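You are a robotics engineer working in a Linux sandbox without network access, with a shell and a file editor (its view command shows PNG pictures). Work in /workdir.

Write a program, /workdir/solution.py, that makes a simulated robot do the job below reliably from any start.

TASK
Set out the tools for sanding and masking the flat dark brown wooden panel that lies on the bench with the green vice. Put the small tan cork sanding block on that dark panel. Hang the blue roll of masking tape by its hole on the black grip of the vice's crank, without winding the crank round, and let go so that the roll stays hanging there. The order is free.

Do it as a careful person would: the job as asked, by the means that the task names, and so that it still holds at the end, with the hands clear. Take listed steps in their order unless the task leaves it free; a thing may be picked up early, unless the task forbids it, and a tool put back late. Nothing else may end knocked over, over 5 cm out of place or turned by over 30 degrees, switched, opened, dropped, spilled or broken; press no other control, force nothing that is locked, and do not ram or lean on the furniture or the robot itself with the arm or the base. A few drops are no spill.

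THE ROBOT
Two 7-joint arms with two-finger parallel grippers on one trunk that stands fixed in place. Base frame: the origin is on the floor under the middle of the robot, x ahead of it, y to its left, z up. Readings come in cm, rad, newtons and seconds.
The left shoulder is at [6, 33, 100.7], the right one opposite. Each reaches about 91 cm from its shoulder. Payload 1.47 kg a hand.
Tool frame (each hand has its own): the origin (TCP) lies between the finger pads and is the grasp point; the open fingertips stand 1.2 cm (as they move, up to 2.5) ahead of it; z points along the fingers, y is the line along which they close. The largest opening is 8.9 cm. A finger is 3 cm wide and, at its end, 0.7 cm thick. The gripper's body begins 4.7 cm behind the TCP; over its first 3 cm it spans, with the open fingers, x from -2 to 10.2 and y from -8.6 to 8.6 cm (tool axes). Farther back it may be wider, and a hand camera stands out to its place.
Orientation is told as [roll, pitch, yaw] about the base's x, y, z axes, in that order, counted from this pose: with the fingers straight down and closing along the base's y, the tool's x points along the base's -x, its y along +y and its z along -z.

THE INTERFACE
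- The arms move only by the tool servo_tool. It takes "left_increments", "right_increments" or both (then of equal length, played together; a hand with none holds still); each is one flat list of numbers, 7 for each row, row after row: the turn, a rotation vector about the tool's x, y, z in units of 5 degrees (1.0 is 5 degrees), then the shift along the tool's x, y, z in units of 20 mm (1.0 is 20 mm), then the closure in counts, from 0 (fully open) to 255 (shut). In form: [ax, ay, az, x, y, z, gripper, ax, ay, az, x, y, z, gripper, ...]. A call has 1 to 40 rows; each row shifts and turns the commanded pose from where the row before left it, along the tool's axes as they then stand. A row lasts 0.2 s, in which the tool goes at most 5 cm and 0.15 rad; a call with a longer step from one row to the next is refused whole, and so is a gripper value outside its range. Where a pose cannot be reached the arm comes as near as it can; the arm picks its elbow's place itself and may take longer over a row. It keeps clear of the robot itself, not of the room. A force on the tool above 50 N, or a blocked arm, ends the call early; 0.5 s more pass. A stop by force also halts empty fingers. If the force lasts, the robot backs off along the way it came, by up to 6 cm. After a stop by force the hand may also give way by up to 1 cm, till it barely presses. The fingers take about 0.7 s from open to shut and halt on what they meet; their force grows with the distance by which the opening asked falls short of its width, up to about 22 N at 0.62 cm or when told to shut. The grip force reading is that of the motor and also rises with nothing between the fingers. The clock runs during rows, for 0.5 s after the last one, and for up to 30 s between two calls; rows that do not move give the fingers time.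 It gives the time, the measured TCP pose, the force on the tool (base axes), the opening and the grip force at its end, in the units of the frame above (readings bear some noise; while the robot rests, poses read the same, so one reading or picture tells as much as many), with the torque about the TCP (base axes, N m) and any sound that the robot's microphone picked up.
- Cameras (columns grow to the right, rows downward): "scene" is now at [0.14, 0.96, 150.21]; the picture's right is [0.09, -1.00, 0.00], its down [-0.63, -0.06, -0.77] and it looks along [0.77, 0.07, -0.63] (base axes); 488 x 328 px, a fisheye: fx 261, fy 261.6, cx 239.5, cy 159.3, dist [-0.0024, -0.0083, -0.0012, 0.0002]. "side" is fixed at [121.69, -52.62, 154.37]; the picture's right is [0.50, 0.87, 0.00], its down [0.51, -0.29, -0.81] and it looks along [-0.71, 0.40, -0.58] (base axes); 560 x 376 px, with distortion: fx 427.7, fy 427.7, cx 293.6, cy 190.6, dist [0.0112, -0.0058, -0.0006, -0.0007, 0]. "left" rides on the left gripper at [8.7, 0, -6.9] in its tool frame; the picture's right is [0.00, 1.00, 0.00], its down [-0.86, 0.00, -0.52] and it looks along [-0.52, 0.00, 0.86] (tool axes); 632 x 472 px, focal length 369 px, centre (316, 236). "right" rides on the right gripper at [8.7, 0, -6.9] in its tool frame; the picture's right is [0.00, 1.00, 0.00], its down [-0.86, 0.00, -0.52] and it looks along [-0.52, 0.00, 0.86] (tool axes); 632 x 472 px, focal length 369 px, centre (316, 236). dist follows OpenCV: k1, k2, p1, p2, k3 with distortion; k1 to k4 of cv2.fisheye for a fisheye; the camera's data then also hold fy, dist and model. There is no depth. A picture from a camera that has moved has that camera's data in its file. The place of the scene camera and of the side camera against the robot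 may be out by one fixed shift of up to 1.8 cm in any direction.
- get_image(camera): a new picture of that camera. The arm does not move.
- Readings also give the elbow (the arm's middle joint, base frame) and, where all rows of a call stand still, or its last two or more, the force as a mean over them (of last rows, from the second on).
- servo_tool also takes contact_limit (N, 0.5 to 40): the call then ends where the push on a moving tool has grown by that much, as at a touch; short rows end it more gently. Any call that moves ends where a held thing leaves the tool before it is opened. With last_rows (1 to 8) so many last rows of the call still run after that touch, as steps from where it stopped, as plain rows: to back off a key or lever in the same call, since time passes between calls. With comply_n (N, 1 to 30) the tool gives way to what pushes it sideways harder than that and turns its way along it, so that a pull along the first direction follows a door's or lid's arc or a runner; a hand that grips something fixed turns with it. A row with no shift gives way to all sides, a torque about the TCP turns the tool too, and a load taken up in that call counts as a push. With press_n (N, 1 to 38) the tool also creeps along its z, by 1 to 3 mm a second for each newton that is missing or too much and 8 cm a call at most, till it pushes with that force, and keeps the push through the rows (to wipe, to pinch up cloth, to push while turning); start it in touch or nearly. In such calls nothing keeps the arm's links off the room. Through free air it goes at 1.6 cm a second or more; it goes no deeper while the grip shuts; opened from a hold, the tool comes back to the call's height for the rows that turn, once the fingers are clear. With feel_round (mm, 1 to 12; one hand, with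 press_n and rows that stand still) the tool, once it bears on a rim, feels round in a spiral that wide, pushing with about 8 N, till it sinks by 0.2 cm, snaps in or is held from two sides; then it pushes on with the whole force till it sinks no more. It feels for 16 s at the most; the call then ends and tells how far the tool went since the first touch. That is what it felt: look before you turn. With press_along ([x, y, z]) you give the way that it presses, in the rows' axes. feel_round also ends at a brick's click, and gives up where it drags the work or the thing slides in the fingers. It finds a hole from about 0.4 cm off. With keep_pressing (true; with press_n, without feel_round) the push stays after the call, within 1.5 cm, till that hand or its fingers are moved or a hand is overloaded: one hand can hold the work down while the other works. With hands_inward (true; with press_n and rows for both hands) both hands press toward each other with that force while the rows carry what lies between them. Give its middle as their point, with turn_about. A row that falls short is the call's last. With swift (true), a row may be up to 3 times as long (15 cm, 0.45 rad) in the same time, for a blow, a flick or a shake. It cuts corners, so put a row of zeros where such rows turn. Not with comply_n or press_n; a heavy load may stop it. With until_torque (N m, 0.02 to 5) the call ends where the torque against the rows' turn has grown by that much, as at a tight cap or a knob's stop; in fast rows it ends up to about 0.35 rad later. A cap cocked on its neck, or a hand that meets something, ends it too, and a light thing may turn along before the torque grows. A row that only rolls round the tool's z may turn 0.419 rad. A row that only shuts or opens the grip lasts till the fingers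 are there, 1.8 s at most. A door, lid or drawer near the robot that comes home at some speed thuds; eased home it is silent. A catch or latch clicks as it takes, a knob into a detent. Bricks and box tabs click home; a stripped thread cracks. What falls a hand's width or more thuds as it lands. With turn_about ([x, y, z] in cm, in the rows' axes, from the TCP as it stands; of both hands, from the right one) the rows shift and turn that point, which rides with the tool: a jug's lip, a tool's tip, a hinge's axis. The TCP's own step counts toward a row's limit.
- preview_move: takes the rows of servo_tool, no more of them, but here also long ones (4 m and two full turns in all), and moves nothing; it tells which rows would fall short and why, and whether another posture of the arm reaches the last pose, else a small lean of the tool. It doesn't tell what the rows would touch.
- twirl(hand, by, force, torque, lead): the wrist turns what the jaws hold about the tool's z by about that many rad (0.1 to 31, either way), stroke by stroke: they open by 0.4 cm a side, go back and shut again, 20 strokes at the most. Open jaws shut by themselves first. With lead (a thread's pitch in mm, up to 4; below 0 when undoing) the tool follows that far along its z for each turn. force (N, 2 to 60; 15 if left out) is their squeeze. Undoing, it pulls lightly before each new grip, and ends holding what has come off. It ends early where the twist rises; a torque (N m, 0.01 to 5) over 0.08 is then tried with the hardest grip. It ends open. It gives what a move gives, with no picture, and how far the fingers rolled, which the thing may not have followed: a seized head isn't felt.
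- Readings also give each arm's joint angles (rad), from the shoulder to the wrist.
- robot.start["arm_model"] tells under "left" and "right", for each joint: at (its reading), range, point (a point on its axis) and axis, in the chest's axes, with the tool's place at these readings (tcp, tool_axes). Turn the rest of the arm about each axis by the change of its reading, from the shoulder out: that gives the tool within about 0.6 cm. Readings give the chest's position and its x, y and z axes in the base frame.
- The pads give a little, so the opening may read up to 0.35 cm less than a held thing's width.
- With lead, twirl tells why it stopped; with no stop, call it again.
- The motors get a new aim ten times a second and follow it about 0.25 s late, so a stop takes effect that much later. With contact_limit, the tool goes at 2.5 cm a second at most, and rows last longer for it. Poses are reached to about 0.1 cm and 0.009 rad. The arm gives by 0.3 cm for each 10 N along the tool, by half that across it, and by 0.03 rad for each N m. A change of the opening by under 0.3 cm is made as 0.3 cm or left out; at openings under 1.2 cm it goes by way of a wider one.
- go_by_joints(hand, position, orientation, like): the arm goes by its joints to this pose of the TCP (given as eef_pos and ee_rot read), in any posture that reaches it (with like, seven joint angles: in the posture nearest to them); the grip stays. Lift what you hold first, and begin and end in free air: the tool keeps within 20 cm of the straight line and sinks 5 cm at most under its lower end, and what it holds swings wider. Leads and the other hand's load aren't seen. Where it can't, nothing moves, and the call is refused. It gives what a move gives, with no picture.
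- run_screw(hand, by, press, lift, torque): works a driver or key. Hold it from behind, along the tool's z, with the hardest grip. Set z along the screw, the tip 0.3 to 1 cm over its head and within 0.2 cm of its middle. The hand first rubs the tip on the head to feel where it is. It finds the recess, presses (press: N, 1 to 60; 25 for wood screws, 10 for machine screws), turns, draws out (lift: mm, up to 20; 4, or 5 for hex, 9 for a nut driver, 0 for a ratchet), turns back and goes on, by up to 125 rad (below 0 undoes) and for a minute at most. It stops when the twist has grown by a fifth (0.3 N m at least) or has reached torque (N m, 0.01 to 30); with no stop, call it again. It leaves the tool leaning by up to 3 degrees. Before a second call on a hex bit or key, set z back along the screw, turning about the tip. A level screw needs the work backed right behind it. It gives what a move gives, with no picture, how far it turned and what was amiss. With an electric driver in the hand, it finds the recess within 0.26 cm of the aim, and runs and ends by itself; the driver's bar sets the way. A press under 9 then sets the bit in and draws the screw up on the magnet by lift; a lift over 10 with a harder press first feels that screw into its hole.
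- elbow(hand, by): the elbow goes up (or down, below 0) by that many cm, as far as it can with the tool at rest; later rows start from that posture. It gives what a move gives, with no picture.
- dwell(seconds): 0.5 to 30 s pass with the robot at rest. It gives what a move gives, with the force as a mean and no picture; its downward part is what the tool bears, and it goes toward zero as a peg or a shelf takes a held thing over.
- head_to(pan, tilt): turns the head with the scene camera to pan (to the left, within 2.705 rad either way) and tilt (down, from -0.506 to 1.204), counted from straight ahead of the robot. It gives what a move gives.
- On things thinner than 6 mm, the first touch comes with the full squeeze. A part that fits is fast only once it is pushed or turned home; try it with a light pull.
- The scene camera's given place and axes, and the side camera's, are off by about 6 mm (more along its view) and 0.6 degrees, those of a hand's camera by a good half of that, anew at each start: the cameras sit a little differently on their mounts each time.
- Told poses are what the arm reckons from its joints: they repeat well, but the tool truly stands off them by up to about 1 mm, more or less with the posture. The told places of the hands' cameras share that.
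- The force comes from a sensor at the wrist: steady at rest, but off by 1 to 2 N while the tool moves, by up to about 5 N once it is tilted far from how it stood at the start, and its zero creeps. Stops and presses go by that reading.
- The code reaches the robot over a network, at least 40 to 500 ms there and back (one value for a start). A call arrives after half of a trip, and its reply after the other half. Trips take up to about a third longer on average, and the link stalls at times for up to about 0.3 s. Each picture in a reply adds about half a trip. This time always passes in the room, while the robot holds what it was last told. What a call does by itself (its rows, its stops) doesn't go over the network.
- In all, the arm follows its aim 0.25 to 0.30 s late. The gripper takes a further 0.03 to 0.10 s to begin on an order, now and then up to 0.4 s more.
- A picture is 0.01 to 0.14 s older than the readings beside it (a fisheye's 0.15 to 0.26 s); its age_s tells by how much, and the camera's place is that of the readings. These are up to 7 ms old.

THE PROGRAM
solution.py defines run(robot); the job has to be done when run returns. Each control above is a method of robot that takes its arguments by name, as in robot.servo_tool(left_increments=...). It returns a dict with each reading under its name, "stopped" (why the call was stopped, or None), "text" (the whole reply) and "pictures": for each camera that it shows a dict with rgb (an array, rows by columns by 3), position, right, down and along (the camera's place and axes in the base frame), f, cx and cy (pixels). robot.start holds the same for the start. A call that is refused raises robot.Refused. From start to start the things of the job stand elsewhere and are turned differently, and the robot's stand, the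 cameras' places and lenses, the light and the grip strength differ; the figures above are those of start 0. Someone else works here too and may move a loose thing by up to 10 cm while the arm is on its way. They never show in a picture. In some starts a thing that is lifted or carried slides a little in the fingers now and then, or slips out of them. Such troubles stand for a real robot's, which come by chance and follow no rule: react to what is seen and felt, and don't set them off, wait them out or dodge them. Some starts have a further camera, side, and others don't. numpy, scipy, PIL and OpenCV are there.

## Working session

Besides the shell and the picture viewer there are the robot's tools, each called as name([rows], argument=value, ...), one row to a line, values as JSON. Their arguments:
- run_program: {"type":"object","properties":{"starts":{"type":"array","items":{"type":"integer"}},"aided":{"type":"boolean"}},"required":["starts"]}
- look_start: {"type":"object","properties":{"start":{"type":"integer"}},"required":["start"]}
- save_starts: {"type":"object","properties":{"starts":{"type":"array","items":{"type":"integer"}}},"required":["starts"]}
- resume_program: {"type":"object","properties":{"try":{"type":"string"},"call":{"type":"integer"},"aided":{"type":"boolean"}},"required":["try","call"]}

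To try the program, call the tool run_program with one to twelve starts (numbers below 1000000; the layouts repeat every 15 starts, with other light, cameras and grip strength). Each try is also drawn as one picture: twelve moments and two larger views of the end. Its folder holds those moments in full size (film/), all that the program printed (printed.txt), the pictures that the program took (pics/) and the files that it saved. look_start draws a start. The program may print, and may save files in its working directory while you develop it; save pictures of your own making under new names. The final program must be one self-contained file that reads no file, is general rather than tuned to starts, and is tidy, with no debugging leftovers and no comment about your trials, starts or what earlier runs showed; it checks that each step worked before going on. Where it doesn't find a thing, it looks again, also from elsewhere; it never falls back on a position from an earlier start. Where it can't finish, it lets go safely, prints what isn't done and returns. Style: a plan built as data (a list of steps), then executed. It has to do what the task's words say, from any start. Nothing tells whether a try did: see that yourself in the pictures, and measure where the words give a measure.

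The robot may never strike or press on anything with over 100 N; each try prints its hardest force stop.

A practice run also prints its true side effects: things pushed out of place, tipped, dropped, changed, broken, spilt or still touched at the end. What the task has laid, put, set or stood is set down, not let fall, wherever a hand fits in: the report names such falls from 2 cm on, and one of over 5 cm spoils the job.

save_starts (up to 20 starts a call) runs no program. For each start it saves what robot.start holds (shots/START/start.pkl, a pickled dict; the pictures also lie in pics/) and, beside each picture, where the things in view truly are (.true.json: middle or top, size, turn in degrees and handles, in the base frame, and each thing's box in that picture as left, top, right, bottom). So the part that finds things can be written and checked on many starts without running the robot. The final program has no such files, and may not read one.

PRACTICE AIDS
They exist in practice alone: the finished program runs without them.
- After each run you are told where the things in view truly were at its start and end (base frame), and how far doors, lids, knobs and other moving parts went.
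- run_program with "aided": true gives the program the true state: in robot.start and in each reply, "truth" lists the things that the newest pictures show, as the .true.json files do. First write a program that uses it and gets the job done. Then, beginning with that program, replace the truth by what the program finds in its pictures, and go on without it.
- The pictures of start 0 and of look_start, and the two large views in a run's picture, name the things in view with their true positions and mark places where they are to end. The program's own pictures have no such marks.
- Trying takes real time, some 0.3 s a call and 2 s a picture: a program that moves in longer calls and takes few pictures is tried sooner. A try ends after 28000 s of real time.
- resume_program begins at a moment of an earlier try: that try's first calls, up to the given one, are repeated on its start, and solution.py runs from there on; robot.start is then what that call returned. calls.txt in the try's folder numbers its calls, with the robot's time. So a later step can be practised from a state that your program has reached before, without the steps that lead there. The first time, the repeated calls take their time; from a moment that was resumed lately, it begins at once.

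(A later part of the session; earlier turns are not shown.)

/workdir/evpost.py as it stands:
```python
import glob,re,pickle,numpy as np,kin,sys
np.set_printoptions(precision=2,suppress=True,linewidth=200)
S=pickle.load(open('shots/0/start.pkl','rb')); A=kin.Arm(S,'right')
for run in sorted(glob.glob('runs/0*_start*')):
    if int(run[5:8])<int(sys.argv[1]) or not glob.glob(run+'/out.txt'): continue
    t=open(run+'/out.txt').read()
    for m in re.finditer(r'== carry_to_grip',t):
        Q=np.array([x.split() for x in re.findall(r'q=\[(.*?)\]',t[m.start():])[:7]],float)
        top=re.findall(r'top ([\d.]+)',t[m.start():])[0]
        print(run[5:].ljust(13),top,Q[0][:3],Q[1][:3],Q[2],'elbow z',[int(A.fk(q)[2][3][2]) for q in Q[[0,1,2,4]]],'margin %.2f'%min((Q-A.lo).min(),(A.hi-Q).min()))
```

run_program(starts=[128,143,142,139,149,135], aided=true)

```text
start 128: the program ran to its end; ended at 107 s after 65 calls; force stops 0; side effects: none; picture: runs/016_start128/film.png
truly, at the start (base frame, cm): cork sanding block middle [81.1, -23.8, 89.7], turned 94.0 degrees; walnut top panel middle [80.1, -47.0, 88.9], turned 93.0 degrees; masking tape middle [58.6, -14.6, 89.2], turned -41.0 degrees; bench vice crank middle [44.9, 10.0, 97.3], turned to 0.0 degrees (shut 0.0, open 2400.0); bench vice jaw middle [52.8, 10.0, 95.4], slid to 0.0 (shut 0.0, open 6.0); wooden dowel middle [53.5, -29.4, 88.7], turned -90.0 degrees; parts bin middle [57.5, -30.1, 91.6], turned -90.0 degrees; brass spike middle [53.5, -40.5, 89.5], turned -90.0 degrees; wooden dowel middle [57.0, -30.5, 88.7], turned -90.0 degrees; parts bin middle [57.5, -40.6, 91.6], turned -90.0 degrees; brass spike middle [57.0, -40.6, 89.5], turned -90.0 degrees; wooden dowel middle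 [60.5, -30.7, 88.7], turned -90.0 degrees; brass spike middle [60.5, -40.4, 89.5], turned -90.0 degrees; rubber foot middle [53.5, -51.1, 88.8], turned -90.0 degrees; parts bin middle [57.5, -51.1, 91.6], turned -90.0 degrees; rubber foot middle [57.0, -51.7, 88.8], turned -90.0 degrees
truly, at the end (base frame, cm): cork sanding block middle [80.2, -47.3, 91.5], turned 78.0 degrees; walnut top panel middle [80.1, -47.0, 88.9], turned 93.0 degrees; masking tape middle [42.7, 10.0, 97.2], turned -90.0 degrees; rubber foot middle [53.5, -51.1, 88.8], turned -90.0 degrees; parts bin middle [57.5, -51.1, 91.6], turned -90.0 degrees; brass spike middle [53.5, -40.5, 89.5], turned -90.0 degrees; rubber foot middle [57.0, -51.7, 88.8], turned -90.0 degrees; parts bin middle [57.5, -40.6, 91.6], turned -90.0 degrees
truly, parts that move: bench vice crank turns from 0 (shut) to 2400 (open) degrees: 0 at the start, 0 to 0 on the way, 0 at the end; bench vice jaw slides from 0 (shut) to 60 (open) mm: 0 at the start, 0 to 0 on the way, 0 at the end
Done: get ready and find the vice
Done: put the cork block on the dark panel
Done: hang the roll of tape on the crank's grip
Done: take the hands clear

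start 143: the program ran to its end; ended at 98 s after 65 calls; force stops 0; side effects: none; picture: runs/016_start143/film.png
truly, at the start (base frame, cm): cork sanding block middle [81.1, -23.8, 89.7], turned 94.0 degrees; walnut top panel middle [80.1, -47.0, 88.9], turned 93.0 degrees; masking tape middle [58.6, -14.6, 89.2], turned -41.0 degrees; bench vice crank middle [44.9, 10.0, 97.3], turned to 0.0 degrees (shut 0.0, open 2400.0); bench vice jaw middle [52.8, 10.0, 95.4], slid to 0.0 (shut 0.0, open 6.0); wooden dowel middle [53.5, -29.4, 88.7], turned -90.0 degrees; parts bin middle [57.5, -30.1, 91.6], turned -90.0 degrees; wooden dowel middle [57.0, -30.5, 88.7], turned -90.0 degrees; brass spike middle [53.5, -40.5, 89.5], turned -90.0 degrees; wooden dowel middle [60.5, -30.7, 88.7], turned -90.0 degrees; brass spike middle [57.0, -40.6, 89.5], turned -90.0 degrees; parts bin middle [57.5, -40.6, 91.6], turned -90.0 degrees; brass spike middle [60.5, -40.4, 89.5], turned -90.0 degrees; rubber foot middle [53.5, -51.1, 88.8], turned -90.0 degrees
truly, at the end (base frame, cm): cork sanding block middle [80.1, -47.1, 91.5], turned 93.0 degrees; walnut top panel middle [80.1, -47.0, 88.9], turned 93.0 degrees; masking tape middle [42.9, 10.0, 97.2], turned -91.0 degrees; rubber foot middle [53.5, -51.1, 88.8], turned -90.0 degrees; parts bin middle [57.5, -51.1, 91.6], turned -90.0 degrees; brass spike middle [53.5, -40.5, 89.5], turned -90.0 degrees; rubber foot middle [57.0, -51.7, 88.8], turned -90.0 degrees; parts bin middle [57.5, -40.6, 91.6], turned -90.0 degrees
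truly, parts that move: bench vice crank turns from 0 (shut) to 2400 (open) degrees: 0 at the start, 0 to 0 on the way, 0 at the end; bench vice jaw slides from 0 (shut) to 60 (open) mm: 0 at the start, 0 to 0 on the way, 0 at the end; first woofer screw slides from 0 (shut) to 14 (open) mm: 0 at the start, 0 to 0 on the way, 0 at the end
Done: get ready and find the vice
Done: put the cork block on the dark panel
Done: hang the roll of tape on the crank's grip
Done: take the hands clear

start 142: the program ran to its end; ended at 117 s after 65 calls; force stops 0; side effects: none; picture: runs/016_start142/film.png
truly, at the start (base frame, cm): cork sanding block middle [74.5, -4.4, 89.7], turned -86.0 degrees; walnut top panel middle [77.9, -48.7, 88.9], turned 77.0 degrees; masking tape middle [54.2, -11.2, 89.2], turned 93.0 degrees; bench vice crank middle [44.9, 15.0, 97.3], turned to 0.0 degrees (shut 0.0, open 2400.0); bench vice jaw middle [52.8, 15.0, 95.4], slid to 0.0 (shut 0.0, open 6.0); wooden dowel middle [53.5, -31.3, 88.7], turned -90.0 degrees; parts bin middle [57.5, -32.0, 91.6], turned -90.0 degrees; wooden dowel middle [57.0, -32.4, 88.7], turned -90.0 degrees; wooden dowel middle [60.5, -32.6, 88.7], turned -90.0 degrees; brass spike middle [53.5, -42.4, 89.5], turned -90.0 degrees; parts bin middle [57.5, -42.5, 91.6], turned -90.0 degrees; brass spike middle [57.0, -42.5, 89.5], turned -90.0 degrees
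truly, at the end (base frame, cm): cork sanding block middle [77.7, -48.7, 91.5], turned -103.0 degrees; walnut top panel middle [77.9, -48.7, 88.9], turned 77.0 degrees; masking tape middle [42.6, 15.0, 97.3], turned 90.0 degrees; rubber foot middle [53.5, -53.0, 88.8], turned -90.0 degrees; first woofer screw middle [68.3, -69.4, 104.3], slid to 0.0 (shut 0.0, open 1.4); parts bin middle [57.5, -53.0, 91.6], turned -90.0 degrees; brass spike middle [53.5, -42.4, 89.5], turned -90.0 degrees; rubber foot middle [57.0, -53.6, 88.8], turned -90.0 degrees; parts bin middle [57.5, -42.5, 91.6], turned -90.0 degrees; brass spike middle [57.0, -42.5, 89.5], turned -90.0 degrees
truly, parts that move: bench vice crank turns from 0 (shut) to 2400 (open) degrees: 0 at the start, 0 to 0 on the way, 0 at the end; bench vice jaw slides from 0 (shut) to 60 (open) mm: 0 at the start, 0 to 0 on the way, 0 at the end; first woofer screw slides from 0 (shut) to 14 (open) mm: 0 at the start, 0 to 0 on the way, 0 at the end; fourth woofer screw slides from 0 (shut) to 14 (open) mm: 0 at the start, 0 to 0 on the way, 0 at the end
Done: get ready and find the vice
Done: put the cork block on the dark panel
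Done: hang the roll of tape on the crank's grip
Done: take the hands clear

start 139: the program ran to its end; ended at 111 s after 67 calls; force stops 0; side effects: none; picture: runs/016_start139/film.png
truly, at the start (base frame, cm): cork sanding block middle [65.8, -61.2, 89.7], turned 4.0 degrees; walnut top panel middle [32.5, -84.7, 88.9], turned -124.0 degrees; masking tape middle [52.2, -44.3, 89.2], turned -55.0 degrees; bench vice crank middle [49.4, -21.1, 97.3], turned to 0.0 degrees (shut 0.0, open 2400.0); bench vice jaw middle [55.0, -26.7, 95.4], slid to 0.0 (shut 0.0, open 6.0); parts bin middle [30.0, -58.4, 91.6], turned -135.0 degrees; wooden dowel middle [29.4, -58.3, 88.7], turned -135.0 degrees; wooden dowel middle [31.7, -60.9, 88.7], turned -135.0 degrees; parts bin middle [22.6, -65.8, 91.6], turned -135.0 degrees; wax tin middle [76.3, -53.8, 89.6], turned 45.0 degrees
truly, at the end (base frame, cm): cork sanding block middle [32.5, -84.5, 91.5], turned 11.0 degrees; walnut top panel middle [32.5, -84.7, 88.9], turned -124.0 degrees; masking tape middle [48.0, -19.7, 97.2], turned -137.0 degrees; parts bin middle [30.0, -58.4, 91.6], turned -135.0 degrees; wooden dowel middle [27.7, -55.1, 88.7], turned -135.0 degrees; wooden dowel middle [29.4, -58.3, 88.7], turned -135.0 degrees; wooden dowel middle [31.7, -60.9, 88.7], turned -135.0 degrees; parts bin middle [22.6, -65.8, 91.6], turned -135.0 degrees; brass spike middle [24.8, -67.8, 89.5], turned -135.0 degrees; brass spike middle [22.2, -65.5, 89.5], turned -135.0 degrees; brass spike middle [19.8, -62.9, 89.5], turned -135.0 degrees; bench vice jaw middle [55.0, -26.7, 95.4], slid to 0.0 (shut 0.0, open 6.0)
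truly, parts that move: bench vice crank turns from 0 (shut) to 2400 (open) degrees: 0 at the start, 0 to 0 on the way, 0 at the end; bench vice jaw slides from 0 (shut) to 60 (open) mm: 0 at the start, 0 to 0 on the way, 0 at the end; first woofer screw slides from 0 (shut) to 14 (open) mm: 0 at the start, 0 to 0 on the way, 0 at the end; fourth woofer screw slides from 0 (shut) to 14 (open) mm: 0 at the start, 0 to 0 on the way, 0 at the end; second woofer screw slides from 0 (shut) to 14 (open) mm: 0 at the start, 0 to 0 on the way, 0 at the end
Done: get ready and find the vice
Done: put the cork block on the dark panel
Done: hang the roll of tape on the crank's grip
Done: take the hands clear

start 149: the program ran to its end; ended at 105 s after 67 calls; force stops 0; side effects: none; picture: runs/016_start149/film.png
truly, at the start (base frame, cm): cork sanding block middle [53.3, -65.6, 89.7], turned -35.0 degrees; walnut top panel middle [33.8, -84.7, 88.9], turned -153.0 degrees; masking tape middle [44.2, -47.9, 89.2], turned 69.0 degrees; bench vice jaw middle [55.0, -26.7, 95.4], slid to 0.0 (shut 0.0, open 6.0); bench vice crank middle [49.4, -21.1, 97.3], turned to 0.0 degrees (shut 0.0, open 2400.0); parts bin middle [25.2, -63.2, 91.6], turned -135.0 degrees; wax tin middle [71.5, -58.6, 89.6], turned 45.0 degrees; parts bin middle [17.7, -70.6, 91.6], turned -135.0 degrees; glue pot middle [68.7, -75.6, 89.6], turned 45.0 degrees
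truly, at the end (base frame, cm): cork sanding block middle [33.5, -84.7, 91.5], turned -153.0 degrees; walnut top panel middle [33.8, -84.7, 88.9], turned -153.0 degrees; masking tape middle [47.8, -19.5, 97.3], turned 45.0 degrees; parts bin middle [25.2, -63.2, 91.6], turned -135.0 degrees; wooden dowel middle [22.9, -59.9, 88.7], turned -135.0 degrees; wooden dowel middle [24.6, -63.1, 88.7], turned -135.0 degrees; wooden dowel middle [26.9, -65.7, 88.7], turned -135.0 degrees
truly, parts that move: bench vice jaw slides from 0 (shut) to 60 (open) mm: 0 at the start, 0 to 0 on the way, 0 at the end; bench vice crank turns from 0 (shut) to 2400 (open) degrees: 0 at the start, 0 to 0 on the way, 0 at the end
Done: get ready and find the vice
Done: put the cork block on the dark panel
Done: hang the roll of tape on the crank's grip
Done: take the hands clear

start 135: the program ran to its end; ended at 110 s after 64 calls; force stops 0; side effects: none; picture: runs/016_start135/film.png
truly, at the start (base frame, cm): cork sanding block middle [56.5, -15.2, 89.7], turned 141.0 degrees; walnut top panel middle [78.0, -39.1, 88.9], turned -90.0 degrees; masking tape middle [70.0, 0.6, 89.2], turned -54.0 degrees; bench vice crank middle [44.9, 15.0, 97.3], turned to 0.0 degrees (shut 0.0, open 2400.0); bench vice jaw middle [52.8, 15.0, 95.4], slid to 0.0 (shut 0.0, open 6.0); wooden dowel middle [53.5, -34.4, 88.7], turned -90.0 degrees; parts bin middle [57.5, -35.1, 91.6], turned -90.0 degrees; wooden dowel middle [57.0, -35.5, 88.7], turned -90.0 degrees; wooden dowel middle [60.5, -35.7, 88.7], turned -90.0 degrees; brass spike middle [53.5, -45.5, 89.5], turned -90.0 degrees
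truly, at the end (base frame, cm): cork sanding block middle [77.0, -39.1, 91.5], turned 90.0 degrees; walnut top panel middle [78.0, -39.1, 88.9], turned -90.0 degrees; masking tape middle [42.6, 15.0, 97.3], turned -90.0 degrees; rubber foot middle [53.5, -56.1, 88.8], turned -90.0 degrees; brass spike middle [53.5, -45.5, 89.5], turned -90.0 degrees; parts bin middle [57.5, -56.1, 91.6], turned -90.0 degrees; parts bin middle [57.5, -45.6, 91.6], turned -90.0 degrees; brass spike middle [57.0, -45.6, 89.5], turned -90.0 degrees; rubber foot middle [57.0, -56.7, 88.8], turned -90.0 degrees
truly, parts that move: bench vice crank turns from 0 (shut) to 2400 (open) degrees: 0 at the start, 0 to 0 on the way, 0 at the end; bench vice jaw slides from 0 (shut) to 60 (open) mm: 0 at the start, 0 to 0 on the way, 0 at the end
Done: get ready and find the vice
Done: put the cork block on the dark panel
Done: hang the roll of tape on the crank's grip
Done: take the hands clear
```

```bash
cd /workdir && python evpost.py 16
```

```text
016_start128  99.8 [ 0.04 -0.86  1.03] [ 0.87 -0.45  0.26] [ 0.83  0.15  0.67  2.44 -1.71  1.61  2.56] elbow z [121, 129, 129, 128] margin 0.47
016_start135  102.2 [ 0.57 -0.31  0.62] [ 0.57 -0.31  0.61] [ 0.73  0.39  0.84  2.24 -1.78  1.8   2.49] elbow z [129, 129, 126, 126] margin 0.54
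016_start139  99.9 [-0.42 -1.64  1.15] [ 0.03 -0.95  0.85] [-0.51 -0.95  1.62  2.53 -0.68  1.09  2.18] elbow z [100, 120, 117, 116] margin 0.38
016_start142  99.7 [-0.13 -0.84  1.22] [ 0.67 -0.28  0.52] [ 0.81  0.34  0.74  2.25 -1.76  1.74  2.5 ] elbow z [121, 130, 127, 126] margin 0.53
016_start143  99.8 [-0.01 -0.92  1.09] [ 0.7  -0.47  0.42] [ 0.6   0.2   0.92  2.42 -1.71  1.67  2.54] elbow z [120, 128, 128, 128] margin 0.49
016_start149  99.6 [-0.17 -1.26  1.03] [ 0.92 -0.62  0.11] [ 0.85  0.11  0.37  2.45 -1.23  1.84  2.61] elbow z [112, 127, 129, 129] margin 0.40
```

```bash
cd /workdir && ls && cat mk.sh && wc -l p*.py && cat p0_head.py p1_vision.py
```

```text
aided.py
brief.py
cal.py
col.py
core.py
core_old.py
dbg.py
ev.py
ev2.py
evhold.py
evhold2.py
evlog.py
evlog2.py
evmap.py
evpost.py
evq.py
evroute.py
g.py
gather.py
keep.py
kin.py
lay.py
mk.sh
mont.py
o.sh
p0_head.py
p1_vision.py
p2_arm.py
p3_job.py
p9_debug.py
pics
reach.py
runs
scat.py
sep.py
sep2.py
shots
showlog.py
showmaps.py
simik.py
simik2.py
solution.py
start0
summ.py
v
cd /workdir; cat p0_head.py p1_vision.py p2_arm.py p3_job.py > core.py
if [ "$1" = final ]; then cp core.py solution.py; else cat core.py p9_debug.py > solution.py; fi
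python -c "import solution" && wc -l core.py
  160 p0_head.py
  258 p1_vision.py
  248 p2_arm.py
  509 p3_job.py
   54 p9_debug.py
 1229 total
"""Put the cork sanding block on the dark panel and hang the roll of masking tape on the grip of the vice's crank.

Lengths are in cm and angles in rad, in the robot's base frame.  The job is the list PLAN at the end of this file.
"""
from collections import namedtuple
from contextlib import suppress
from itertools import product

import cv2
import numpy as np
from scipy.spatial.transform import Rotation

# The workshop's things.  The vice is measured from the middle of its crank's grip.
BENCH_Z = 88.0
BLOCK_SIZE = np.array([11.0, 6.2, 3.4])
PANEL_SIZE = np.array([26.0, 16.0, 1.8])
ROLL_RADIUS, ROLL_CORE, ROLL_HOLE, ROLL_WIDTH = 5.4, 4.0, 3.75, 2.5
GRIP_RADIUS, GRIP_LENGTH, GRIP_HEIGHT = 1.1, 7.0, 12.0
VICE_MIDDLE, VICE_SIZE = np.array([16.0, 0.0, -5.5]), np.array([19.0, 13.0, 13.0])
BENCH_EDGE = 7.0

# The robot's arms and hands.
REACH, FOLDED, WRIST_BACK, WRIST_OFFSET = 64.0, 18.0, 24.7, 7.6
TRUNK, TRUNK_RADIUS = np.array([-12.0, 0.0]), 17.5
OPEN = 8.88
CAMERA_PLACE = np.array([8.7, 0.0, -6.9])
CAMERA_ALONG = np.array([-0.515, 0.0, 0.857])
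STRAIGHT_DOWN = np.diag([-1.0, 1.0, -1.0])
UP = np.array([0.0, 0.0, 1.0])


class Trouble(Exception):
    """A step did not work."""


class FellShort(Trouble):
    """An arm did not get to its aim."""


class Missing(Trouble):
    """A thing shows nowhere within reach."""


# ---------------------------------------------------------------- geometry

class Pose(namedtuple("Pose", "p R")):
    """A place p and axes R (as columns)."""

    def points(self, local):
        return np.asarray(local) @ self.R.T + self.p

    def local(self, points):
        return (np.asarray(points) - self.p) @ self.R

    def times(self, other):
        return Pose(self.points(other.p), self.R @ other.R)

    def inverse(self):
        return Pose(-self.p @ self.R, self.R.T)

    def raised(self, by):
        return Pose(self.p + by * UP, self.R)

    def towards(self, other, share):
        return Pose(self.p + share * (other.p - self.p), self.R @ turn(share * turn_of(self.R.T @ other.R)))

    def gap(self, other):
        """The distance and the angle to another pose."""
        return np.linalg.norm(other.p - self.p), np.linalg.norm(turn_of(self.R.T @ other.R))

    @property
    def yaw(self):
        """The way that x heads when y is level and z is up."""
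        return yaw_of(self.R[:, 1]) - np.pi / 2


def turn(vector):
    return cv2.Rodrigues(np.asarray(vector, float))[0]


def turn_of(R):
    return Rotation.from_matrix(R).as_rotvec()


def heading(yaw):
    return np.array([np.cos(yaw), np.sin(yaw), 0.0])


def yaw_of(v):
    return np.arctan2(v[1], v[0])


def wrap(angle, period=2 * np.pi):
    return (angle + period / 2) % period - period / 2


def at_height(p, z):
    return np.array([p[0], p[1], z])


def level(p, yaw):
    return Pose(np.asarray(p, float), turn(yaw * UP))


def leaning(yaw, lean):
    """Tool axes with the camera on the side of yaw and the fingers raised that way from straight down by lean."""
    return turn(yaw * UP) @ turn([0, -lean, 0]) @ np.diag([1.0, -1.0, -1.0])


def yaw_and_lean(R):
    return yaw_of(R[:, 1]) + np.pi / 2, np.arctan2(R[2, 0], -R[2, 2])


def ramp(value, zero, one):
    return np.clip((value - zero) / (one - zero), 0, 1)


def corners(size):
    return np.array(list(product(*[(-s / 2, s / 2) for s in size])))


def circle(radius, z, count=40):
    a = np.linspace(0, 2 * np.pi, count, endpoint=False)
    return np.column_stack([radius * np.cos(a), radius * np.sin(a), np.full(count, z)])


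def cylinder(radius, length):
    return np.vstack([circle(radius, -length / 2), circle(radius, length / 2)])


def fingertip(opening):
    """How far the fingertips stand ahead of the TCP."""
    return np.interp(opening, [2.0, 4.0, 6.1, 7.5, OPEN], [2.5, 2.4, 2.05, 1.7, 1.2])


def finger_parts(opening):
    """The fingers' tips, pads and knuckles as convex sets of points in the tool frame."""
    pad, tip = opening / 2, fingertip(opening)
    knuckle = np.interp(opening, [2.0, OPEN], [5.9, 8.5])
    profiles = [(1.5, [(pad, tip), (pad + 0.65, tip), (pad, tip - 1.0), (pad + 0.65, tip - 1.0)]),
                (1.5, [(pad, tip - 1.0), (pad + 1.1, tip - 1.0), (pad, tip - 4.3), (pad + 1.3, tip - 4.3)]),
                (1.4, [(pad, tip - 4.3), (pad + 1.5, tip - 4.6), (min(pad, 2.0), -4.7), (pad + 1.5, -4.7)]),
                (0.7, [(pad + 1.3, tip - 4.3), (knuckle, tip - 6.7), (knuckle, tip - 7.9), (5.0, -8.0)])]
    return [np.array([(x, side * y, z) for x in (-half, half) for y, z in profile])
            for side in (-1, 1) for half, profile in profiles]


def balls(points, radius=0.0):
    points = np.reshape(points, (-1, 3))
    return np.column_stack([points, np.full(len(points), radius)])


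def hand_balls(*openings):
    """The fingers at these openings, the gripper's body, the camera and the wrist as balls in the tool frame."""
    return np.vstack([
        balls(np.unique(np.vstack([part for opening in openings for part in finger_parts(opening)]), axis=0)),
        balls(list(product((-3, 3), (-5, 0, 5), (-5, -9.5, -14))), 0.4),
        balls(list(product([-5.6], (-3, 0, 3), (-8, -11.7))), 0.4),
        balls(list(product((7, 10.8), (-1.5, 1.5), (-6, -10))), 0.4),
        balls([(0, 0, -18), (0, 0, -22.5), (0, 0, -27)], 4.8)])


# ---------------------------------------------------------------- seeing

Shape = namedtuple("Shape", "colour hulls hole", defaults=[None])
SHAPES = {
    "block": Shape("block", [np.vstack([corners(BLOCK_SIZE - [0.9, 0.9, 0]), corners(BLOCK_SIZE - [0.4, 0.4, 0.8])])]),
    "panel": Shape("walnut", [corners(PANEL_SIZE)]),
    "roll": Shape("blue", [cylinder(ROLL_RADIUS, ROLL_WIDTH)], circle(ROLL_CORE, ROLL_WIDTH / 2)),
    "grip": Shape("black", [cylinder(GRIP_RADIUS, GRIP_LENGTH)[:, [2, 0, 1]]]),
}
VICE = Shape("green", [corners(VICE_SIZE) + VICE_MIDDLE, corners([GRIP_LENGTH + 3.5, 2.4, 2.4]) + [1.75, 0, 0]])
OPEN_FINGERS = Shape("dark", [corners([3, 0.65, 4]) + [0, side * (OPEN + 0.65) / 2, fingertip(OPEN) - 2]
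                              for side in (-1, 1)])

Fit = namedtuple("Fit", "pose support seen")


class Grid:
    """Square cells on a level plane; rows run along x and columns along y."""

    def __init__(self, middle, half, cell):
        self.cell, self.origin = cell, np.asarray(middle[:2], float) - half
        steps = np.arange(int(2 * half / cell) + 1) * cell
        self.xy = np.stack(np.meshgrid(steps, steps, indexing="ij"), -1) + self.origin
        self.size = self.xy.shape[:2]

    def points(self, z):
        return np.dstack([self.xy, np.full(self.size, z)])

    def index(self, points):
        return (np.asarray(points)[..., :2] - self.origin) / self.cell


def convex_mask(size, outlines, grow=0):
    mask = np.zeros(size, np.uint8)
    for outline in outlines:
        cv2.fillConvexPoly(mask, cv2.convexHull(np.clip(outline, -5e3, 5e3).round().astype(np.int32)), 1)
    return cv2.dilate(mask, np.ones((2 * grow + 1,) * 2, np.uint8)) > 0


def tones(rgb, offset):
    """Brightness, redness and yellowness as logarithms; the offset keeps the ratios steady in the dark."""
    r, g, b = np.moveaxis(np.log(rgb + offset), -1, 0)
    return np.array([g, r - g, g - b])


class View:
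    """A hand camera's picture, with maps (0 to 1) of where it is clear and where it shows each material."""

    def __init__(self, picture, bench_colour=None):
        self.camera = Pose(np.array(picture["position"], float),
                           np.column_stack([picture["right"], picture["down"], picture["along"]]))
        self.focal, self.centre = picture["f"], np.array([picture["cx"], picture["cy"]])
        self.size = picture["rgb"].shape[:2]
        self.maps = {"clear": np.ones(self.size, np.float32)}
        rgb = cv2.GaussianBlur(picture["rgb"].astype(np.float32), (0, 0), 1.0)
        self.bench_colour = self.measure_bench(rgb) if bench_colour is None else bench_colour
        self.add_materials(rgb)

    @staticmethod
    def measure_bench(rgb):
        """The bench top's colour: the picture's commonest light warm one."""
        colours = rgb[::4, ::4].reshape(-1, 3)
        light, red, yellow = tones(colours, 4)
        warm = (red > 0.05) & (red < 0.45) & (yellow > 0.08) & (yellow < 0.6)
        if warm.mean() < 0.1:
            raise Trouble("the bench is not in view")
        return np.median(colours[warm & (light > np.percentile(light[warm], 95) - 0.25)], axis=0)

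    def add_materials(self, rgb):
        """All tones are counted from the colour that the bench has in a shadow of the same depth."""
        light, _, tan = tones(rgb, 60) - tones(self.bench_colour, 60)[:, None, None]
        tan = tan - 0.14 * light ** 2
        light, red, yellow = tones(rgb, 4) - tones(self.bench_colour, 4)[:, None, None]
        blue = ramp(-red - yellow, 0.55, 0.85) * ramp(-yellow, 0.35, 0.55)
        green = ramp(-red, 0.3, 0.5) * ramp(yellow, -0.25, -0.12)
        neutral = ramp(np.abs(red + 0.15), 0.3, 0.2) * ramp(np.abs(yellow + 0.2), 0.5, 0.35)
        shade = np.clip(-light, 0, 1.3)
        red, yellow = red - 0.12 * shade, yellow - 0.38 * shade ** 2
        warm = ramp(light, -0.08, -0.2) * ramp(red, -0.12, -0.06)
        self.maps.update(
            blue=blue, green=green, dark=ramp(light, -0.6, -1.2), block=warm * ramp(tan, 0.015, 0.095),
            bright=np.maximum.reduce([blue, ramp(red, 0.35, 0.55), ramp(yellow, 0.5, 0.7)]),
            cork=warm * ramp(tan, 0.035, 0.075) * ramp(tan, 0.3, 0.22) * ramp(red, 0.25, 0.15) * ramp(light, -1.5, -1.2),
            walnut=(ramp(light, -0.4, -0.65) * ramp(yellow - red, 0.0, -0.15)
                    * ramp(red, -0.2, -0.1) * ramp(red, 0.5, 0.35)),
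            black=ramp(light, -0.65, -0.95) * np.maximum(neutral, ramp(light, -2.2, -2.6) * (1 - green)),
            other=1 - ramp(np.abs(yellow), 0.1 + 0.1 * shade, 0.06 + 0.1 * shade) * ramp(np.abs(red), 0.09, 0.05))

    def project(self, points):
        local = self.camera.local(points)
        return self.centre + self.focal * local[..., :2] / np.maximum(local[..., 2:], 1e-3)

    def covered_by(self, hulls, pose, grow):
        """The pixels behind these convex sets of points."""
        return convex_mask(self.size, [self.project(pose.points(hull)) for hull in hulls], grow)

    def read(self, name, pixels):
        image = self.maps[name] if isinstance(name, str) else np.float32(name)
        return cv2.remap(image, np.clip(pixels, -9, 9999).astype(np.float32), None, cv2.INTER_LINEAR)

    def sample(self, name, points):
        """A map's values where these points (rows by columns by 3) are seen; 0 outside the picture."""
        return self.read(name, self.project(points))

    def outline(self, shape, pose):
        """Points (in the shape's frame) on the border of its colour, and the outward direction in the picture."""
        loops = [(hull[cv2.convexHull(np.float32(self.project(pose.points(hull))), returnPoints=False)[:, 0]], 1)
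                 for hull in shape.hulls]
        if shape.hole is not None:
            loops.append((shape.hole * [1, 1, np.sign(pose.local(self.camera.p)[2])], -1))
        points, normals = [], []
        for loop, outward in loops:
            loop = np.vstack([loop, loop[:1]])
            way = np.r_[0, np.cumsum(np.linalg.norm(np.diff(loop, axis=0), axis=1))]
            here, ahead = (np.column_stack([np.interp((np.arange(72) + lead) * way[-1] / 72, way, c) for c in loop.T])
                           for lead in (0.5, 0.6))
            pixels = self.project(pose.points(here))
            normal = (self.project(pose.points(ahead)) - pixels)[:, ::-1] * [1, -1]
            normal /= np.linalg.norm(normal, axis=1, keepdims=True) + 1e-9
            points.append(here)
            normals.append(normal * outward * np.sign(np.sum(normal * (pixels - pixels.mean(0)))))
        return np.vstack(points), np.vstack(normals)

    def edges(self, shape, pose, span):
        """For each outline point: its normal, how far out the nearest border is, how sharp, and whether in sight."""
        points, normals = self.outline(shape, pose)
        scale = self.focal / np.linalg.norm(pose.p - self.camera.p)
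        reach, width = int(span * scale) + 2, int(np.clip(0.3 * scale, 2, 6))
        steps = np.arange(-reach - width, reach + width) + 0.5
        pixels = self.project(pose.points(points))[:, None] + steps[:, None] * normals[:, None]
        colour, clear = (np.cumsum(np.pad(self.read(name, pixels), ((0, 0), (1, 0))), 1) / width
                         for name in (shape.colour, "clear"))
        clear = clear[:, 2 * width:] - clear[:, :-2 * width] > 1.98
        drop = (2 * colour[:, width:-width] - colour[:, :-2 * width] - colour[:, 2 * width:]) * clear
        offsets = np.arange(-reach, reach + 1)
        best = np.argmax(drop * (1 - 0.3 * np.abs(offsets) / reach), 1)
        return points, normals / scale, offsets[best] / scale, drop[np.arange(len(best)), best], clear[:, reach]


def fit_outline(view, shape, guess, slack, spans=(1.5, 1.0, 0.6, 0.4, 0.3)):
    """Lays the shape's outline on the borders in the view, looking for them within ever smaller spans.

    slack tells how far the guess may be out: three shifts along and three turns about the shape's own axes.
    """
    slack, change = np.asarray(slack, float), np.zeros(6)

    def posed(by):
        return guess.times(Pose(by[:3] * slack[:3], turn(by[3:] * slack[3:])))

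    def across(by):
        return np.sum(view.project(posed(by).points(points)) * normals, 1)

    for span in spans:
        points, normals, offset, sharpness, in_sight = view.edges(shape, posed(change), span)
        target = across(change) + offset
        for _ in range(3):
            now = across(change)
            slope = np.column_stack([across(change + 1e-3 * e) - now for e in np.eye(6)]) / 1e-3
            weight = ramp(sharpness, 0.2, 0.6) / (1 + ((target - now) / (0.4 * span)) ** 2) / 0.3 ** 2
            change = change + np.linalg.solve(slope.T @ (slope * weight[:, None]) + np.eye(6),
                                              slope.T @ (weight * (target - now)) - change)
    agrees = in_sight & (sharpness > 0.3) & (np.abs(target - across(change)) < 0.3)
    return Fit(posed(change), agrees.sum() / max(in_sight.sum(), 1), in_sight.mean())


def best_matches(view, grid, z, pattern, half, yaws, count=3):
    """Searches the level plane z for a pattern: a list of (map, region, weight) for places x, y in its own frame."""
    spots = grid.points(z)
    clear = view.sample("clear", spots)
    local = Grid([0, 0], np.ceil(half / grid.cell) * grid.cell + 1e-6, grid.cell).xy
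    layers, scores = {}, []
    for yaw in yaws:
        score = 0
        for name, region, weight in pattern(local @ heading(yaw)[:2], local @ heading(yaw + np.pi / 2)[:2]):
            if name not in layers:
                layers[name] = view.sample(name, spots) * clear + 0.3 * (1 - clear)
            score = score + cv2.filter2D(layers[name], -1, np.float32(region * weight / region.sum()))
        scores.append(score)
    top, which = np.max(scores, 0), np.argmax(scores, 0)
    matches = []
    for _ in range(count):
        cell = np.unravel_index(np.argmax(top), top.shape)
        matches.append((top[cell], level(spots[cell], yaws[which[cell]])))
        top[np.linalg.norm(grid.xy - grid.xy[cell], axis=-1) < 4] = -1
    return matches


def slab_pattern(size, name, *covers):
    """A rectangle of one material, on which things of other materials may lie."""
    def pattern(x, y):
        out = np.maximum(np.abs(x) - size[0] / 2, np.abs(y) - size[1] / 2)
        border = (out > 0.4) & (out < 2.0)
        return [*((inside, out < -0.2, 1.0) for inside in (name, *covers)), (name, border, -1.0), ("black", border, -0.3)]
    return pattern


def roll_pattern(x, y):
    r = np.hypot(x, y)
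    return [("blue", (r > ROLL_CORE + 0.2) & (r < ROLL_RADIUS - 0.2), 1.0),
            ("blue", r < ROLL_HOLE - 0.5, -0.6), ("blue", (r > ROLL_RADIUS + 1) & (r < ROLL_RADIUS + 2.5), -0.6)]


def crank_pattern(x, y):
    """The black grip with the green jaws behind it."""
    def box(first, last, half_width):
        return (x > first) & (x < last) & (np.abs(y) < half_width)

    grip = box(-GRIP_LENGTH / 2, GRIP_LENGTH / 2, GRIP_RADIUS)
    return [("black", grip, 0.5), ("black", box(-5.5, 2.5, 3) & ~grip, -0.4),
            ("green", box(7.5, 10, 5), 0.3), ("green", box(18.5, 21, 4), 0.2), ("green", box(-8, 0, 8) & ~grip, -0.3)]


Lying = namedtuple("Lying", "pattern half height yaws merit")
LYING = {
    "panel": Lying(slab_pattern(PANEL_SIZE, "walnut", "cork"), 18, PANEL_SIZE[2], np.arange(30) * np.pi / 30, 1.55),
    "block": Lying(slab_pattern(BLOCK_SIZE, "cork"), 9, BLOCK_SIZE[2], np.arange(18) * np.pi / 18, 1.4),
    "roll": Lying(roll_pattern, 8, ROLL_WIDTH, [0.0], 1.2),
}


def fit_lying(view, name, guess, least_support):
    """The fit of a thing that lies flat near the guess, or None if too little of its outline shows there."""
    fit = fit_outline(view, SHAPES[name], guess, [2, 2, 0, 0, 0, 0.2 * (len(LYING[name].yaws) > 1)])
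    return fit if fit.seen > 0.45 and fit.support > least_support else None


def find_lying(view, name, near, within, floor):
    """The pose of a thing that lies flat at the height floor, or None."""
    pattern, half, height, yaws, merit = LYING[name]
    grid = Grid(near, within + half, 0.4 if within < 30 else 0.6)
    best = None
    for score, top in best_matches(view, grid, floor + height, pattern, half, yaws):
        fit = fit_lying(view, name, top.raised(-height / 2), 0.55) if score > 0.35 else None
        if fit is not None and score + fit.support > merit:
            best, merit = fit.pose, score + fit.support
    return best


def find_vice(view):
    """Roughly where the grip is, judging by the largest green thing in view, or None."""
    grid = Grid(view.camera.p, 60, 1.0)
    green = cv2.GaussianBlur(view.sample("green", grid.points(BENCH_Z + GRIP_HEIGHT / 2)), (0, 0), 5)
    cell = np.unravel_index(np.argmax(green), green.shape)
    if green[cell] < 0.3:
        return None
    yaw = yaw_of(grid.xy[cell])
    return level(at_height(grid.xy[cell], BENCH_Z + GRIP_HEIGHT) - VICE_MIDDLE[0] * heading(yaw), yaw)


def find_grip(view, rough):
    """The pose of the crank's grip, with x towards the vice, or None."""
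    yaws = rough.yaw + np.radians(np.arange(-60, 61, 4))
    fits = [fit_outline(view, SHAPES["grip"], pose, [1, 1, 0, 0, 0, 0.1], (0.8, 0.6, 0.4, 0.3))
            for score, pose in best_matches(view, Grid(rough.p, 40, 0.4), rough.p[2], crank_pattern, 22, yaws)
            if score > 0.45]
    return next((fit.pose for fit in fits if fit.seen > 0.6 and fit.support > 0.5), None)
```

```bash
cd /workdir && cat p2_arm.py
```

```text
# ---------------------------------------------------------------- moving

class Arm:
    """One arm with its gripper and its camera."""

    def __init__(self, robot, side):
        self.robot, self.side, self.reading = robot, side, robot.start
        chest = Pose(np.array(robot.start["chest position"]), np.array(robot.start["chest axes"]).T)
        self.shoulder = chest.points(robot.start["arm_model"][side]["point"][1])
        self.outward = 1 if side == "left" else -1
        self.closure = 0.0
        self.bench_colour = None
        self.camera_errors = []

    @property
    def pose(self):
        axes = Rotation.from_euler("xyz", self.reading[self.side + "_ee_rot"]).as_matrix() @ STRAIGHT_DOWN
        return Pose(np.array(self.reading[self.side + "_eef_pos"]), axes)

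    @property
    def opening(self):
        return self.reading[self.side + "_width"]

    @property
    def rest(self):
        """A pose high up and out of the other arm's way."""
        yaw = 0.55 * self.outward
        return Pose(at_height(self.shoulder + 36 * heading(yaw), BENCH_Z + 40), leaning(yaw, 0.3))

    def bearing(self, place):
        return yaw_of(place - self.shoulder)

    def wrist(self, places, fingers):
        """The wrist's middle for places of the TCP and directions of the fingers."""
        back = places - WRIST_BACK * fingers
        inward = self.shoulder - back
        inward = inward - np.sum(inward * fingers, -1, keepdims=True) * fingers
        return back + WRIST_OFFSET * inward / np.linalg.norm(inward, axis=-1, keepdims=True)

    def stretch(self, hand):
        return np.linalg.norm(self.wrist(hand.p, hand.R[..., 2]) - self.shoulder, axis=-1)

    def within_reach(self, hand):
        """The pose, drawn level towards the shoulder as far as need be."""
        places = hand.p - np.arange(0, 30, 0.25)[:, None] * heading(self.bearing(hand.p))
        return Pose(places[np.argmax(self.stretch(Pose(places, hand.R)) <= REACH)], hand.R)

    def viewpoint(self, target, distance, yaw=None, lean=0.65):
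        """The pose nearest to this lean from which the camera looks at the target."""
        for lean in np.arange(lean, 1.3, 0.05):
            axes = leaning(self.bearing(target) if yaw is None else yaw, lean)
            hand = Pose(target - axes @ (distance * CAMERA_ALONG + CAMERA_PLACE), axes)
            if self.stretch(hand) < REACH - 2:
                break
        return self.within_reach(hand)

    def rows(self, path, speed):
        """Rows for servo_tool that ease along a path of poses."""
        path = [self.pose, *path]
        gaps = np.array([a.gap(b) for a, b in zip(path, path[1:])])
        way = np.r_[0, np.cumsum(np.max(gaps / [3.0, 0.1], 1) + 1e-6)]
        time = np.linspace(0, 1, int(1.4 * way[-1] / speed) + 3)
        marks = np.interp((0.3 * time + 0.7 * time ** 2 * (3 - 2 * time)) * way[-1], way, np.arange(len(path)))
        legs = np.minimum(marks.astype(int), len(path) - 2)
        stops = [path[leg].towards(path[leg + 1], mark - leg) for leg, mark in zip(legs, marks)]
        steps = [a.inverse().times(b) for a, b in zip(stops, stops[1:])]
        return np.array([[*np.degrees(turn_of(step.R)) / 5, *step.p / 2, self.closure] for step in steps])

    def servo(self, rows, **options):
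        for part in np.array_split(rows, -(-len(rows) // 40)):
            self.reading = self.robot.servo_tool(**{self.side + "_increments": part.ravel().tolist()}, **options)
            if self.reading["stopped"]:
                break

    def move(self, *path, speed=1.0, touch=None):
        """Moves through these poses.  With touch (N) it tells whether a contact ended the move."""
        self.servo(self.rows(path, speed), **({"contact_limit": touch} if touch else {}))
        if self.reading["stopped"]:
            if touch and "force" in self.reading["stopped"]:
                return True
            raise Trouble(self.reading["stopped"])
        distance, angle = self.pose.gap(path[-1])
        if distance > 0.8 or angle > 0.06:
            raise FellShort(f"the {self.side} arm fell short of its aim")
        return False

    def feel(self, goal, touch, expected=0.0, speed=1.0):
        """Moves towards the goal until something is felt, and tells how far from it that was (None if nothing was).

        The force reading is unsteady on the move, so a touch farther out than expected counts only when it recurs.
        """
        short = np.inf
        for _ in range(6):
            if not self.move(goal, speed=speed, touch=touch):
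                return None
            before, short = short, self.pose.gap(goal)[0]
            if short < expected or before - short < 0.3:
                break
            speed = 0.15
        return short

    def swing(self, hand):
        """Goes by the joints to a pose in free air, with the elbow up.  Tells whether the robot found a way."""
        posture = [-self.outward * self.bearing(hand.p), 0.0, 0.0, 1.5, 0.0, 1.0, 0.0]
        orientation = Rotation.from_matrix(hand.R @ STRAIGHT_DOWN).as_euler("xyz")
        try:
            self.reading = self.robot.go_by_joints(hand=self.side, position=hand.p.tolist(),
                                                   orientation=orientation.tolist(), like=[float(q) for q in posture])
        except self.robot.Refused:
            return False
        if self.reading["stopped"]:
            raise Trouble(self.reading["stopped"])
        return True

    def raise_elbow(self):
        with suppress(self.robot.Refused):
            self.reading = self.robot.elbow(hand=self.side, by=20)

    def grip(self, opening):
        """Drives the fingers to this opening and returns the one that they reach."""
        self.closure = float(np.interp(opening, [0, 1.89, 3.68, 5.4, 7.2, OPEN], [255, 200, 150, 100, 50, 0]))
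        self.servo([[0.0] * 6 + [self.closure]])
        return self.opening

    def look(self):
        """A new view.  Where the open fingers show well, they tell how the camera truly sits on the hand."""
        view = View(self.robot.get_image(camera=self.side)["pictures"][self.side], self.bench_colour)
        self.bench_colour, hand = view.bench_colour, self.pose
        if self.opening > OPEN - 0.1:
            fit = fit_outline(view, OPEN_FINGERS, hand, [0.5, 0.5, 0.5, 0, 0, 0], (1.0, 0.6, 0.3, 0.15, 0.1))
            if fit.support > 0.72:
                self.camera_errors.append(hand.local(fit.pose.p))
        if self.camera_errors:
            view.camera = Pose(view.camera.p - hand.R @ np.median(self.camera_errors, 0), view.camera.R)
        view.maps["clear"][view.covered_by(finger_parts(self.opening), hand, 10 if self.camera_errors else 20)] = 0
        return view


class BenchMap:
    """How high the things on the bench stand, judged by their colour and their width as seen from above."""

    KINDS = [("other", 4.5, 1.5), ("dark", 18.0, 8.5), ("bright", 7.5, 8.5)]
    UNSEEN = 7.6

    def __init__(self):
        self.grid = Grid([45, -25], 90, 0.5)
        self.heights = np.full(self.grid.size, self.UNSEEN)

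    def add(self, view, things):
        """Enters what the view shows beside these known things.  An upright thing shows at its foot and at its top."""
        clear, known = view.maps["clear"] > 0.5, np.zeros(view.size, bool)
        for name, pose in things.items():
            if name == "grip":
                clear &= ~view.covered_by(VICE.hulls, pose, 4)
            else:
                known |= view.covered_by(SHAPES[name].hulls, pose, 5)
        feet, heights = self.grid.points(BENCH_Z), np.zeros(self.grid.size)
        something = (np.maximum.reduce([view.maps[colour] for colour, _, _ in self.KINDS]) > 0.5) & ~known
        hollow = np.ones((int(7 * view.focal / (view.camera.p[2] - BENCH_Z)) | 1,) * 2, np.uint8)
        for colour, height, width in self.KINDS:
            filled = cv2.morphologyEx(np.uint8((view.maps[colour] > 0.5) & something & clear), cv2.MORPH_CLOSE, hollow)
            free = ~((filled > 0) & something) & clear
            taken = np.maximum(view.sample(free, feet), view.sample(free, feet + height * UP)) < 0.5
            heights[self.wider(~self.wider(~self.wider(taken, 1.0), 2.0), width)] = height
        steep = np.linalg.norm(self.grid.xy - view.camera.p[:2], axis=-1) < view.camera.p[2] - BENCH_Z
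        seen = steep & (cv2.erode(view.sample(clear, feet), np.ones((5, 5), np.uint8)) > 0.99)
        self.heights[seen] = heights[seen]

    def wider(self, cells, width):
        """Those of the cells that belong to a patch of at least this width."""
        kernel = np.ones((int(width / self.grid.cell) | 1,) * 2, np.uint8)
        return cv2.morphologyEx(np.uint8(cells), cv2.MORPH_OPEN, kernel) > 0

    def obstacles(self, things, floor):
        """All that stands higher than floor, with these known things."""
        heights = np.where(self.wider(self.heights > self.UNSEEN, 4.0), self.heights, np.minimum(self.heights, self.UNSEEN))
        if "grip" in things:
            heights[things["grip"].local(self.grid.points(BENCH_Z))[..., 0] < BENCH_EDGE] = 0
        for name, pose in things.items():
            for hull in (VICE if name == "grip" else SHAPES[name]).hulls:
                points = pose.points(hull)
                heights[convex_mask(self.grid.size, [self.grid.index(points)[:, ::-1]])] = points[:, 2].max() - BENCH_Z
        return Obstacles(self.grid, BENCH_Z + heights, floor)


class Obstacles:
    """Upright obstacles: for each of their tops, a map of the level distance (below 0 inside)."""

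    def __init__(self, grid, tops, floor):
        self.grid, self.layers = grid, []
        for top in np.unique(tops[tops > floor + 0.1]):
            outside, inside = (cv2.distanceTransform(np.uint8(mask), cv2.DIST_L2, 5)
                               for mask in (tops != top, tops == top))
            self.layers.append((top, (outside - inside - 0.5 * np.sign(outside - inside)) * grid.cell))

    def distance(self, points):
        row, column = np.moveaxis(np.clip(np.rint(self.grid.index(points)), 0, self.grid.size[0] - 1).astype(int), -1, 0)
        nearest = np.full(row.shape, 99.0)
        for top, beside in self.layers:
            a, b = beside[row, column], points[..., 2] - top
            nearest = np.minimum(nearest, np.hypot(np.maximum(a, 0), np.maximum(b, 0)) + np.minimum(np.maximum(a, b), 0))
        return nearest

    def room(self, arm, hands, body):
        """For stacked poses of the hand: the least gap that these balls and the arm leave, also to the robot itself."""
        points = hands.p[:, None] + body[:, :3] @ np.swapaxes(hands.R, 1, 2)
        wrist = arm.wrist(hands.p, hands.R[..., 2])[:, None]
        forearm = wrist + np.array([[0], [0.15], [0.3]]) * (arm.shoulder + 15 * UP - wrist)
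        return np.minimum.reduce([(self.distance(points) - body[:, 3]).min(1), self.distance(forearm).min(1) - 5.5,
                                  np.linalg.norm(wrist[:, 0, :2] - TRUNK, axis=1) - TRUNK_RADIUS,
                                  arm.stretch(hands) - FOLDED])


def stacked(poses):
    return Pose(np.array([pose.p for pose in poses]), np.array([pose.R for pose in poses]))


def route(arm, goal, body, obstacles, gap=2.0):
    """A low path to the goal that keeps this gap.

    The hand turns by way of facing away from the shoulder, and rather before it leans far, which spares the wrist.
    """
    start, shares, lifts = arm.pose, np.linspace(0, 1, 19), np.arange(0, 24, 1.5)
    (yaw0, lean0), (yaw1, lean1) = yaw_and_lean(start.R), yaw_and_lean(goal.R)
    bearing = arm.bearing((start.p + goal.p) / 2)
    yaw0, yaw1 = (bearing + wrap(arm.bearing(p) - bearing) + wrap(yaw - arm.bearing(p))
                  for yaw, p in ((yaw0, start.p), (yaw1, goal.p)))
    across, leans_far = np.cross(UP, goal.p - start.p), lean1 - lean0 > 0.7
    gaps = np.full((len(shares), 1), gap)
    gaps[[0, 1, -2, -1], 0] = np.minimum(obstacles.room(arm, stacked([start, start, goal, goal]), body) - 0.1, gap)
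    best, least = None, np.inf
    for bow, early, late in product((0, 0.12, -0.12, 0.25, -0.25, 0.4, -0.4), (1, 2), (1, 2.5)):
        cost = 4 * abs(bow) + 0.5 * ((early > 1) != leans_far) + 0.5 * ((late > 1) != leans_far)
        if cost >= least:
            continue
        line = [Pose(start.p + s * (goal.p - start.p) + bow * np.sin(np.pi * s) * across,
                     leaning(yaw1 + (1 - s) ** early * (yaw0 - yaw1), lean0 + s ** late * (lean1 - lean0)))
                for s in shares]
        hands = stacked([arm.within_reach(hand.raised(lift)) for hand in line for lift in lifts])
        fits = obstacles.room(arm, hands, body).reshape(len(line), -1) > gaps
        need = np.where(fits.any(1), lifts[fits.argmax(1)], lifts[-1])
        need = np.maximum.reduce([need, np.r_[need[1:], 0], np.r_[0, need[:-1]]])
        need = np.minimum(np.maximum.accumulate(need), np.maximum.accumulate(need[::-1])[::-1])
        if cost + need.mean() < least:
            best, least = [hand.raised(lift) for hand, lift in zip(line, need)], cost + need.mean()
    return [*map(arm.within_reach, best), goal]
```

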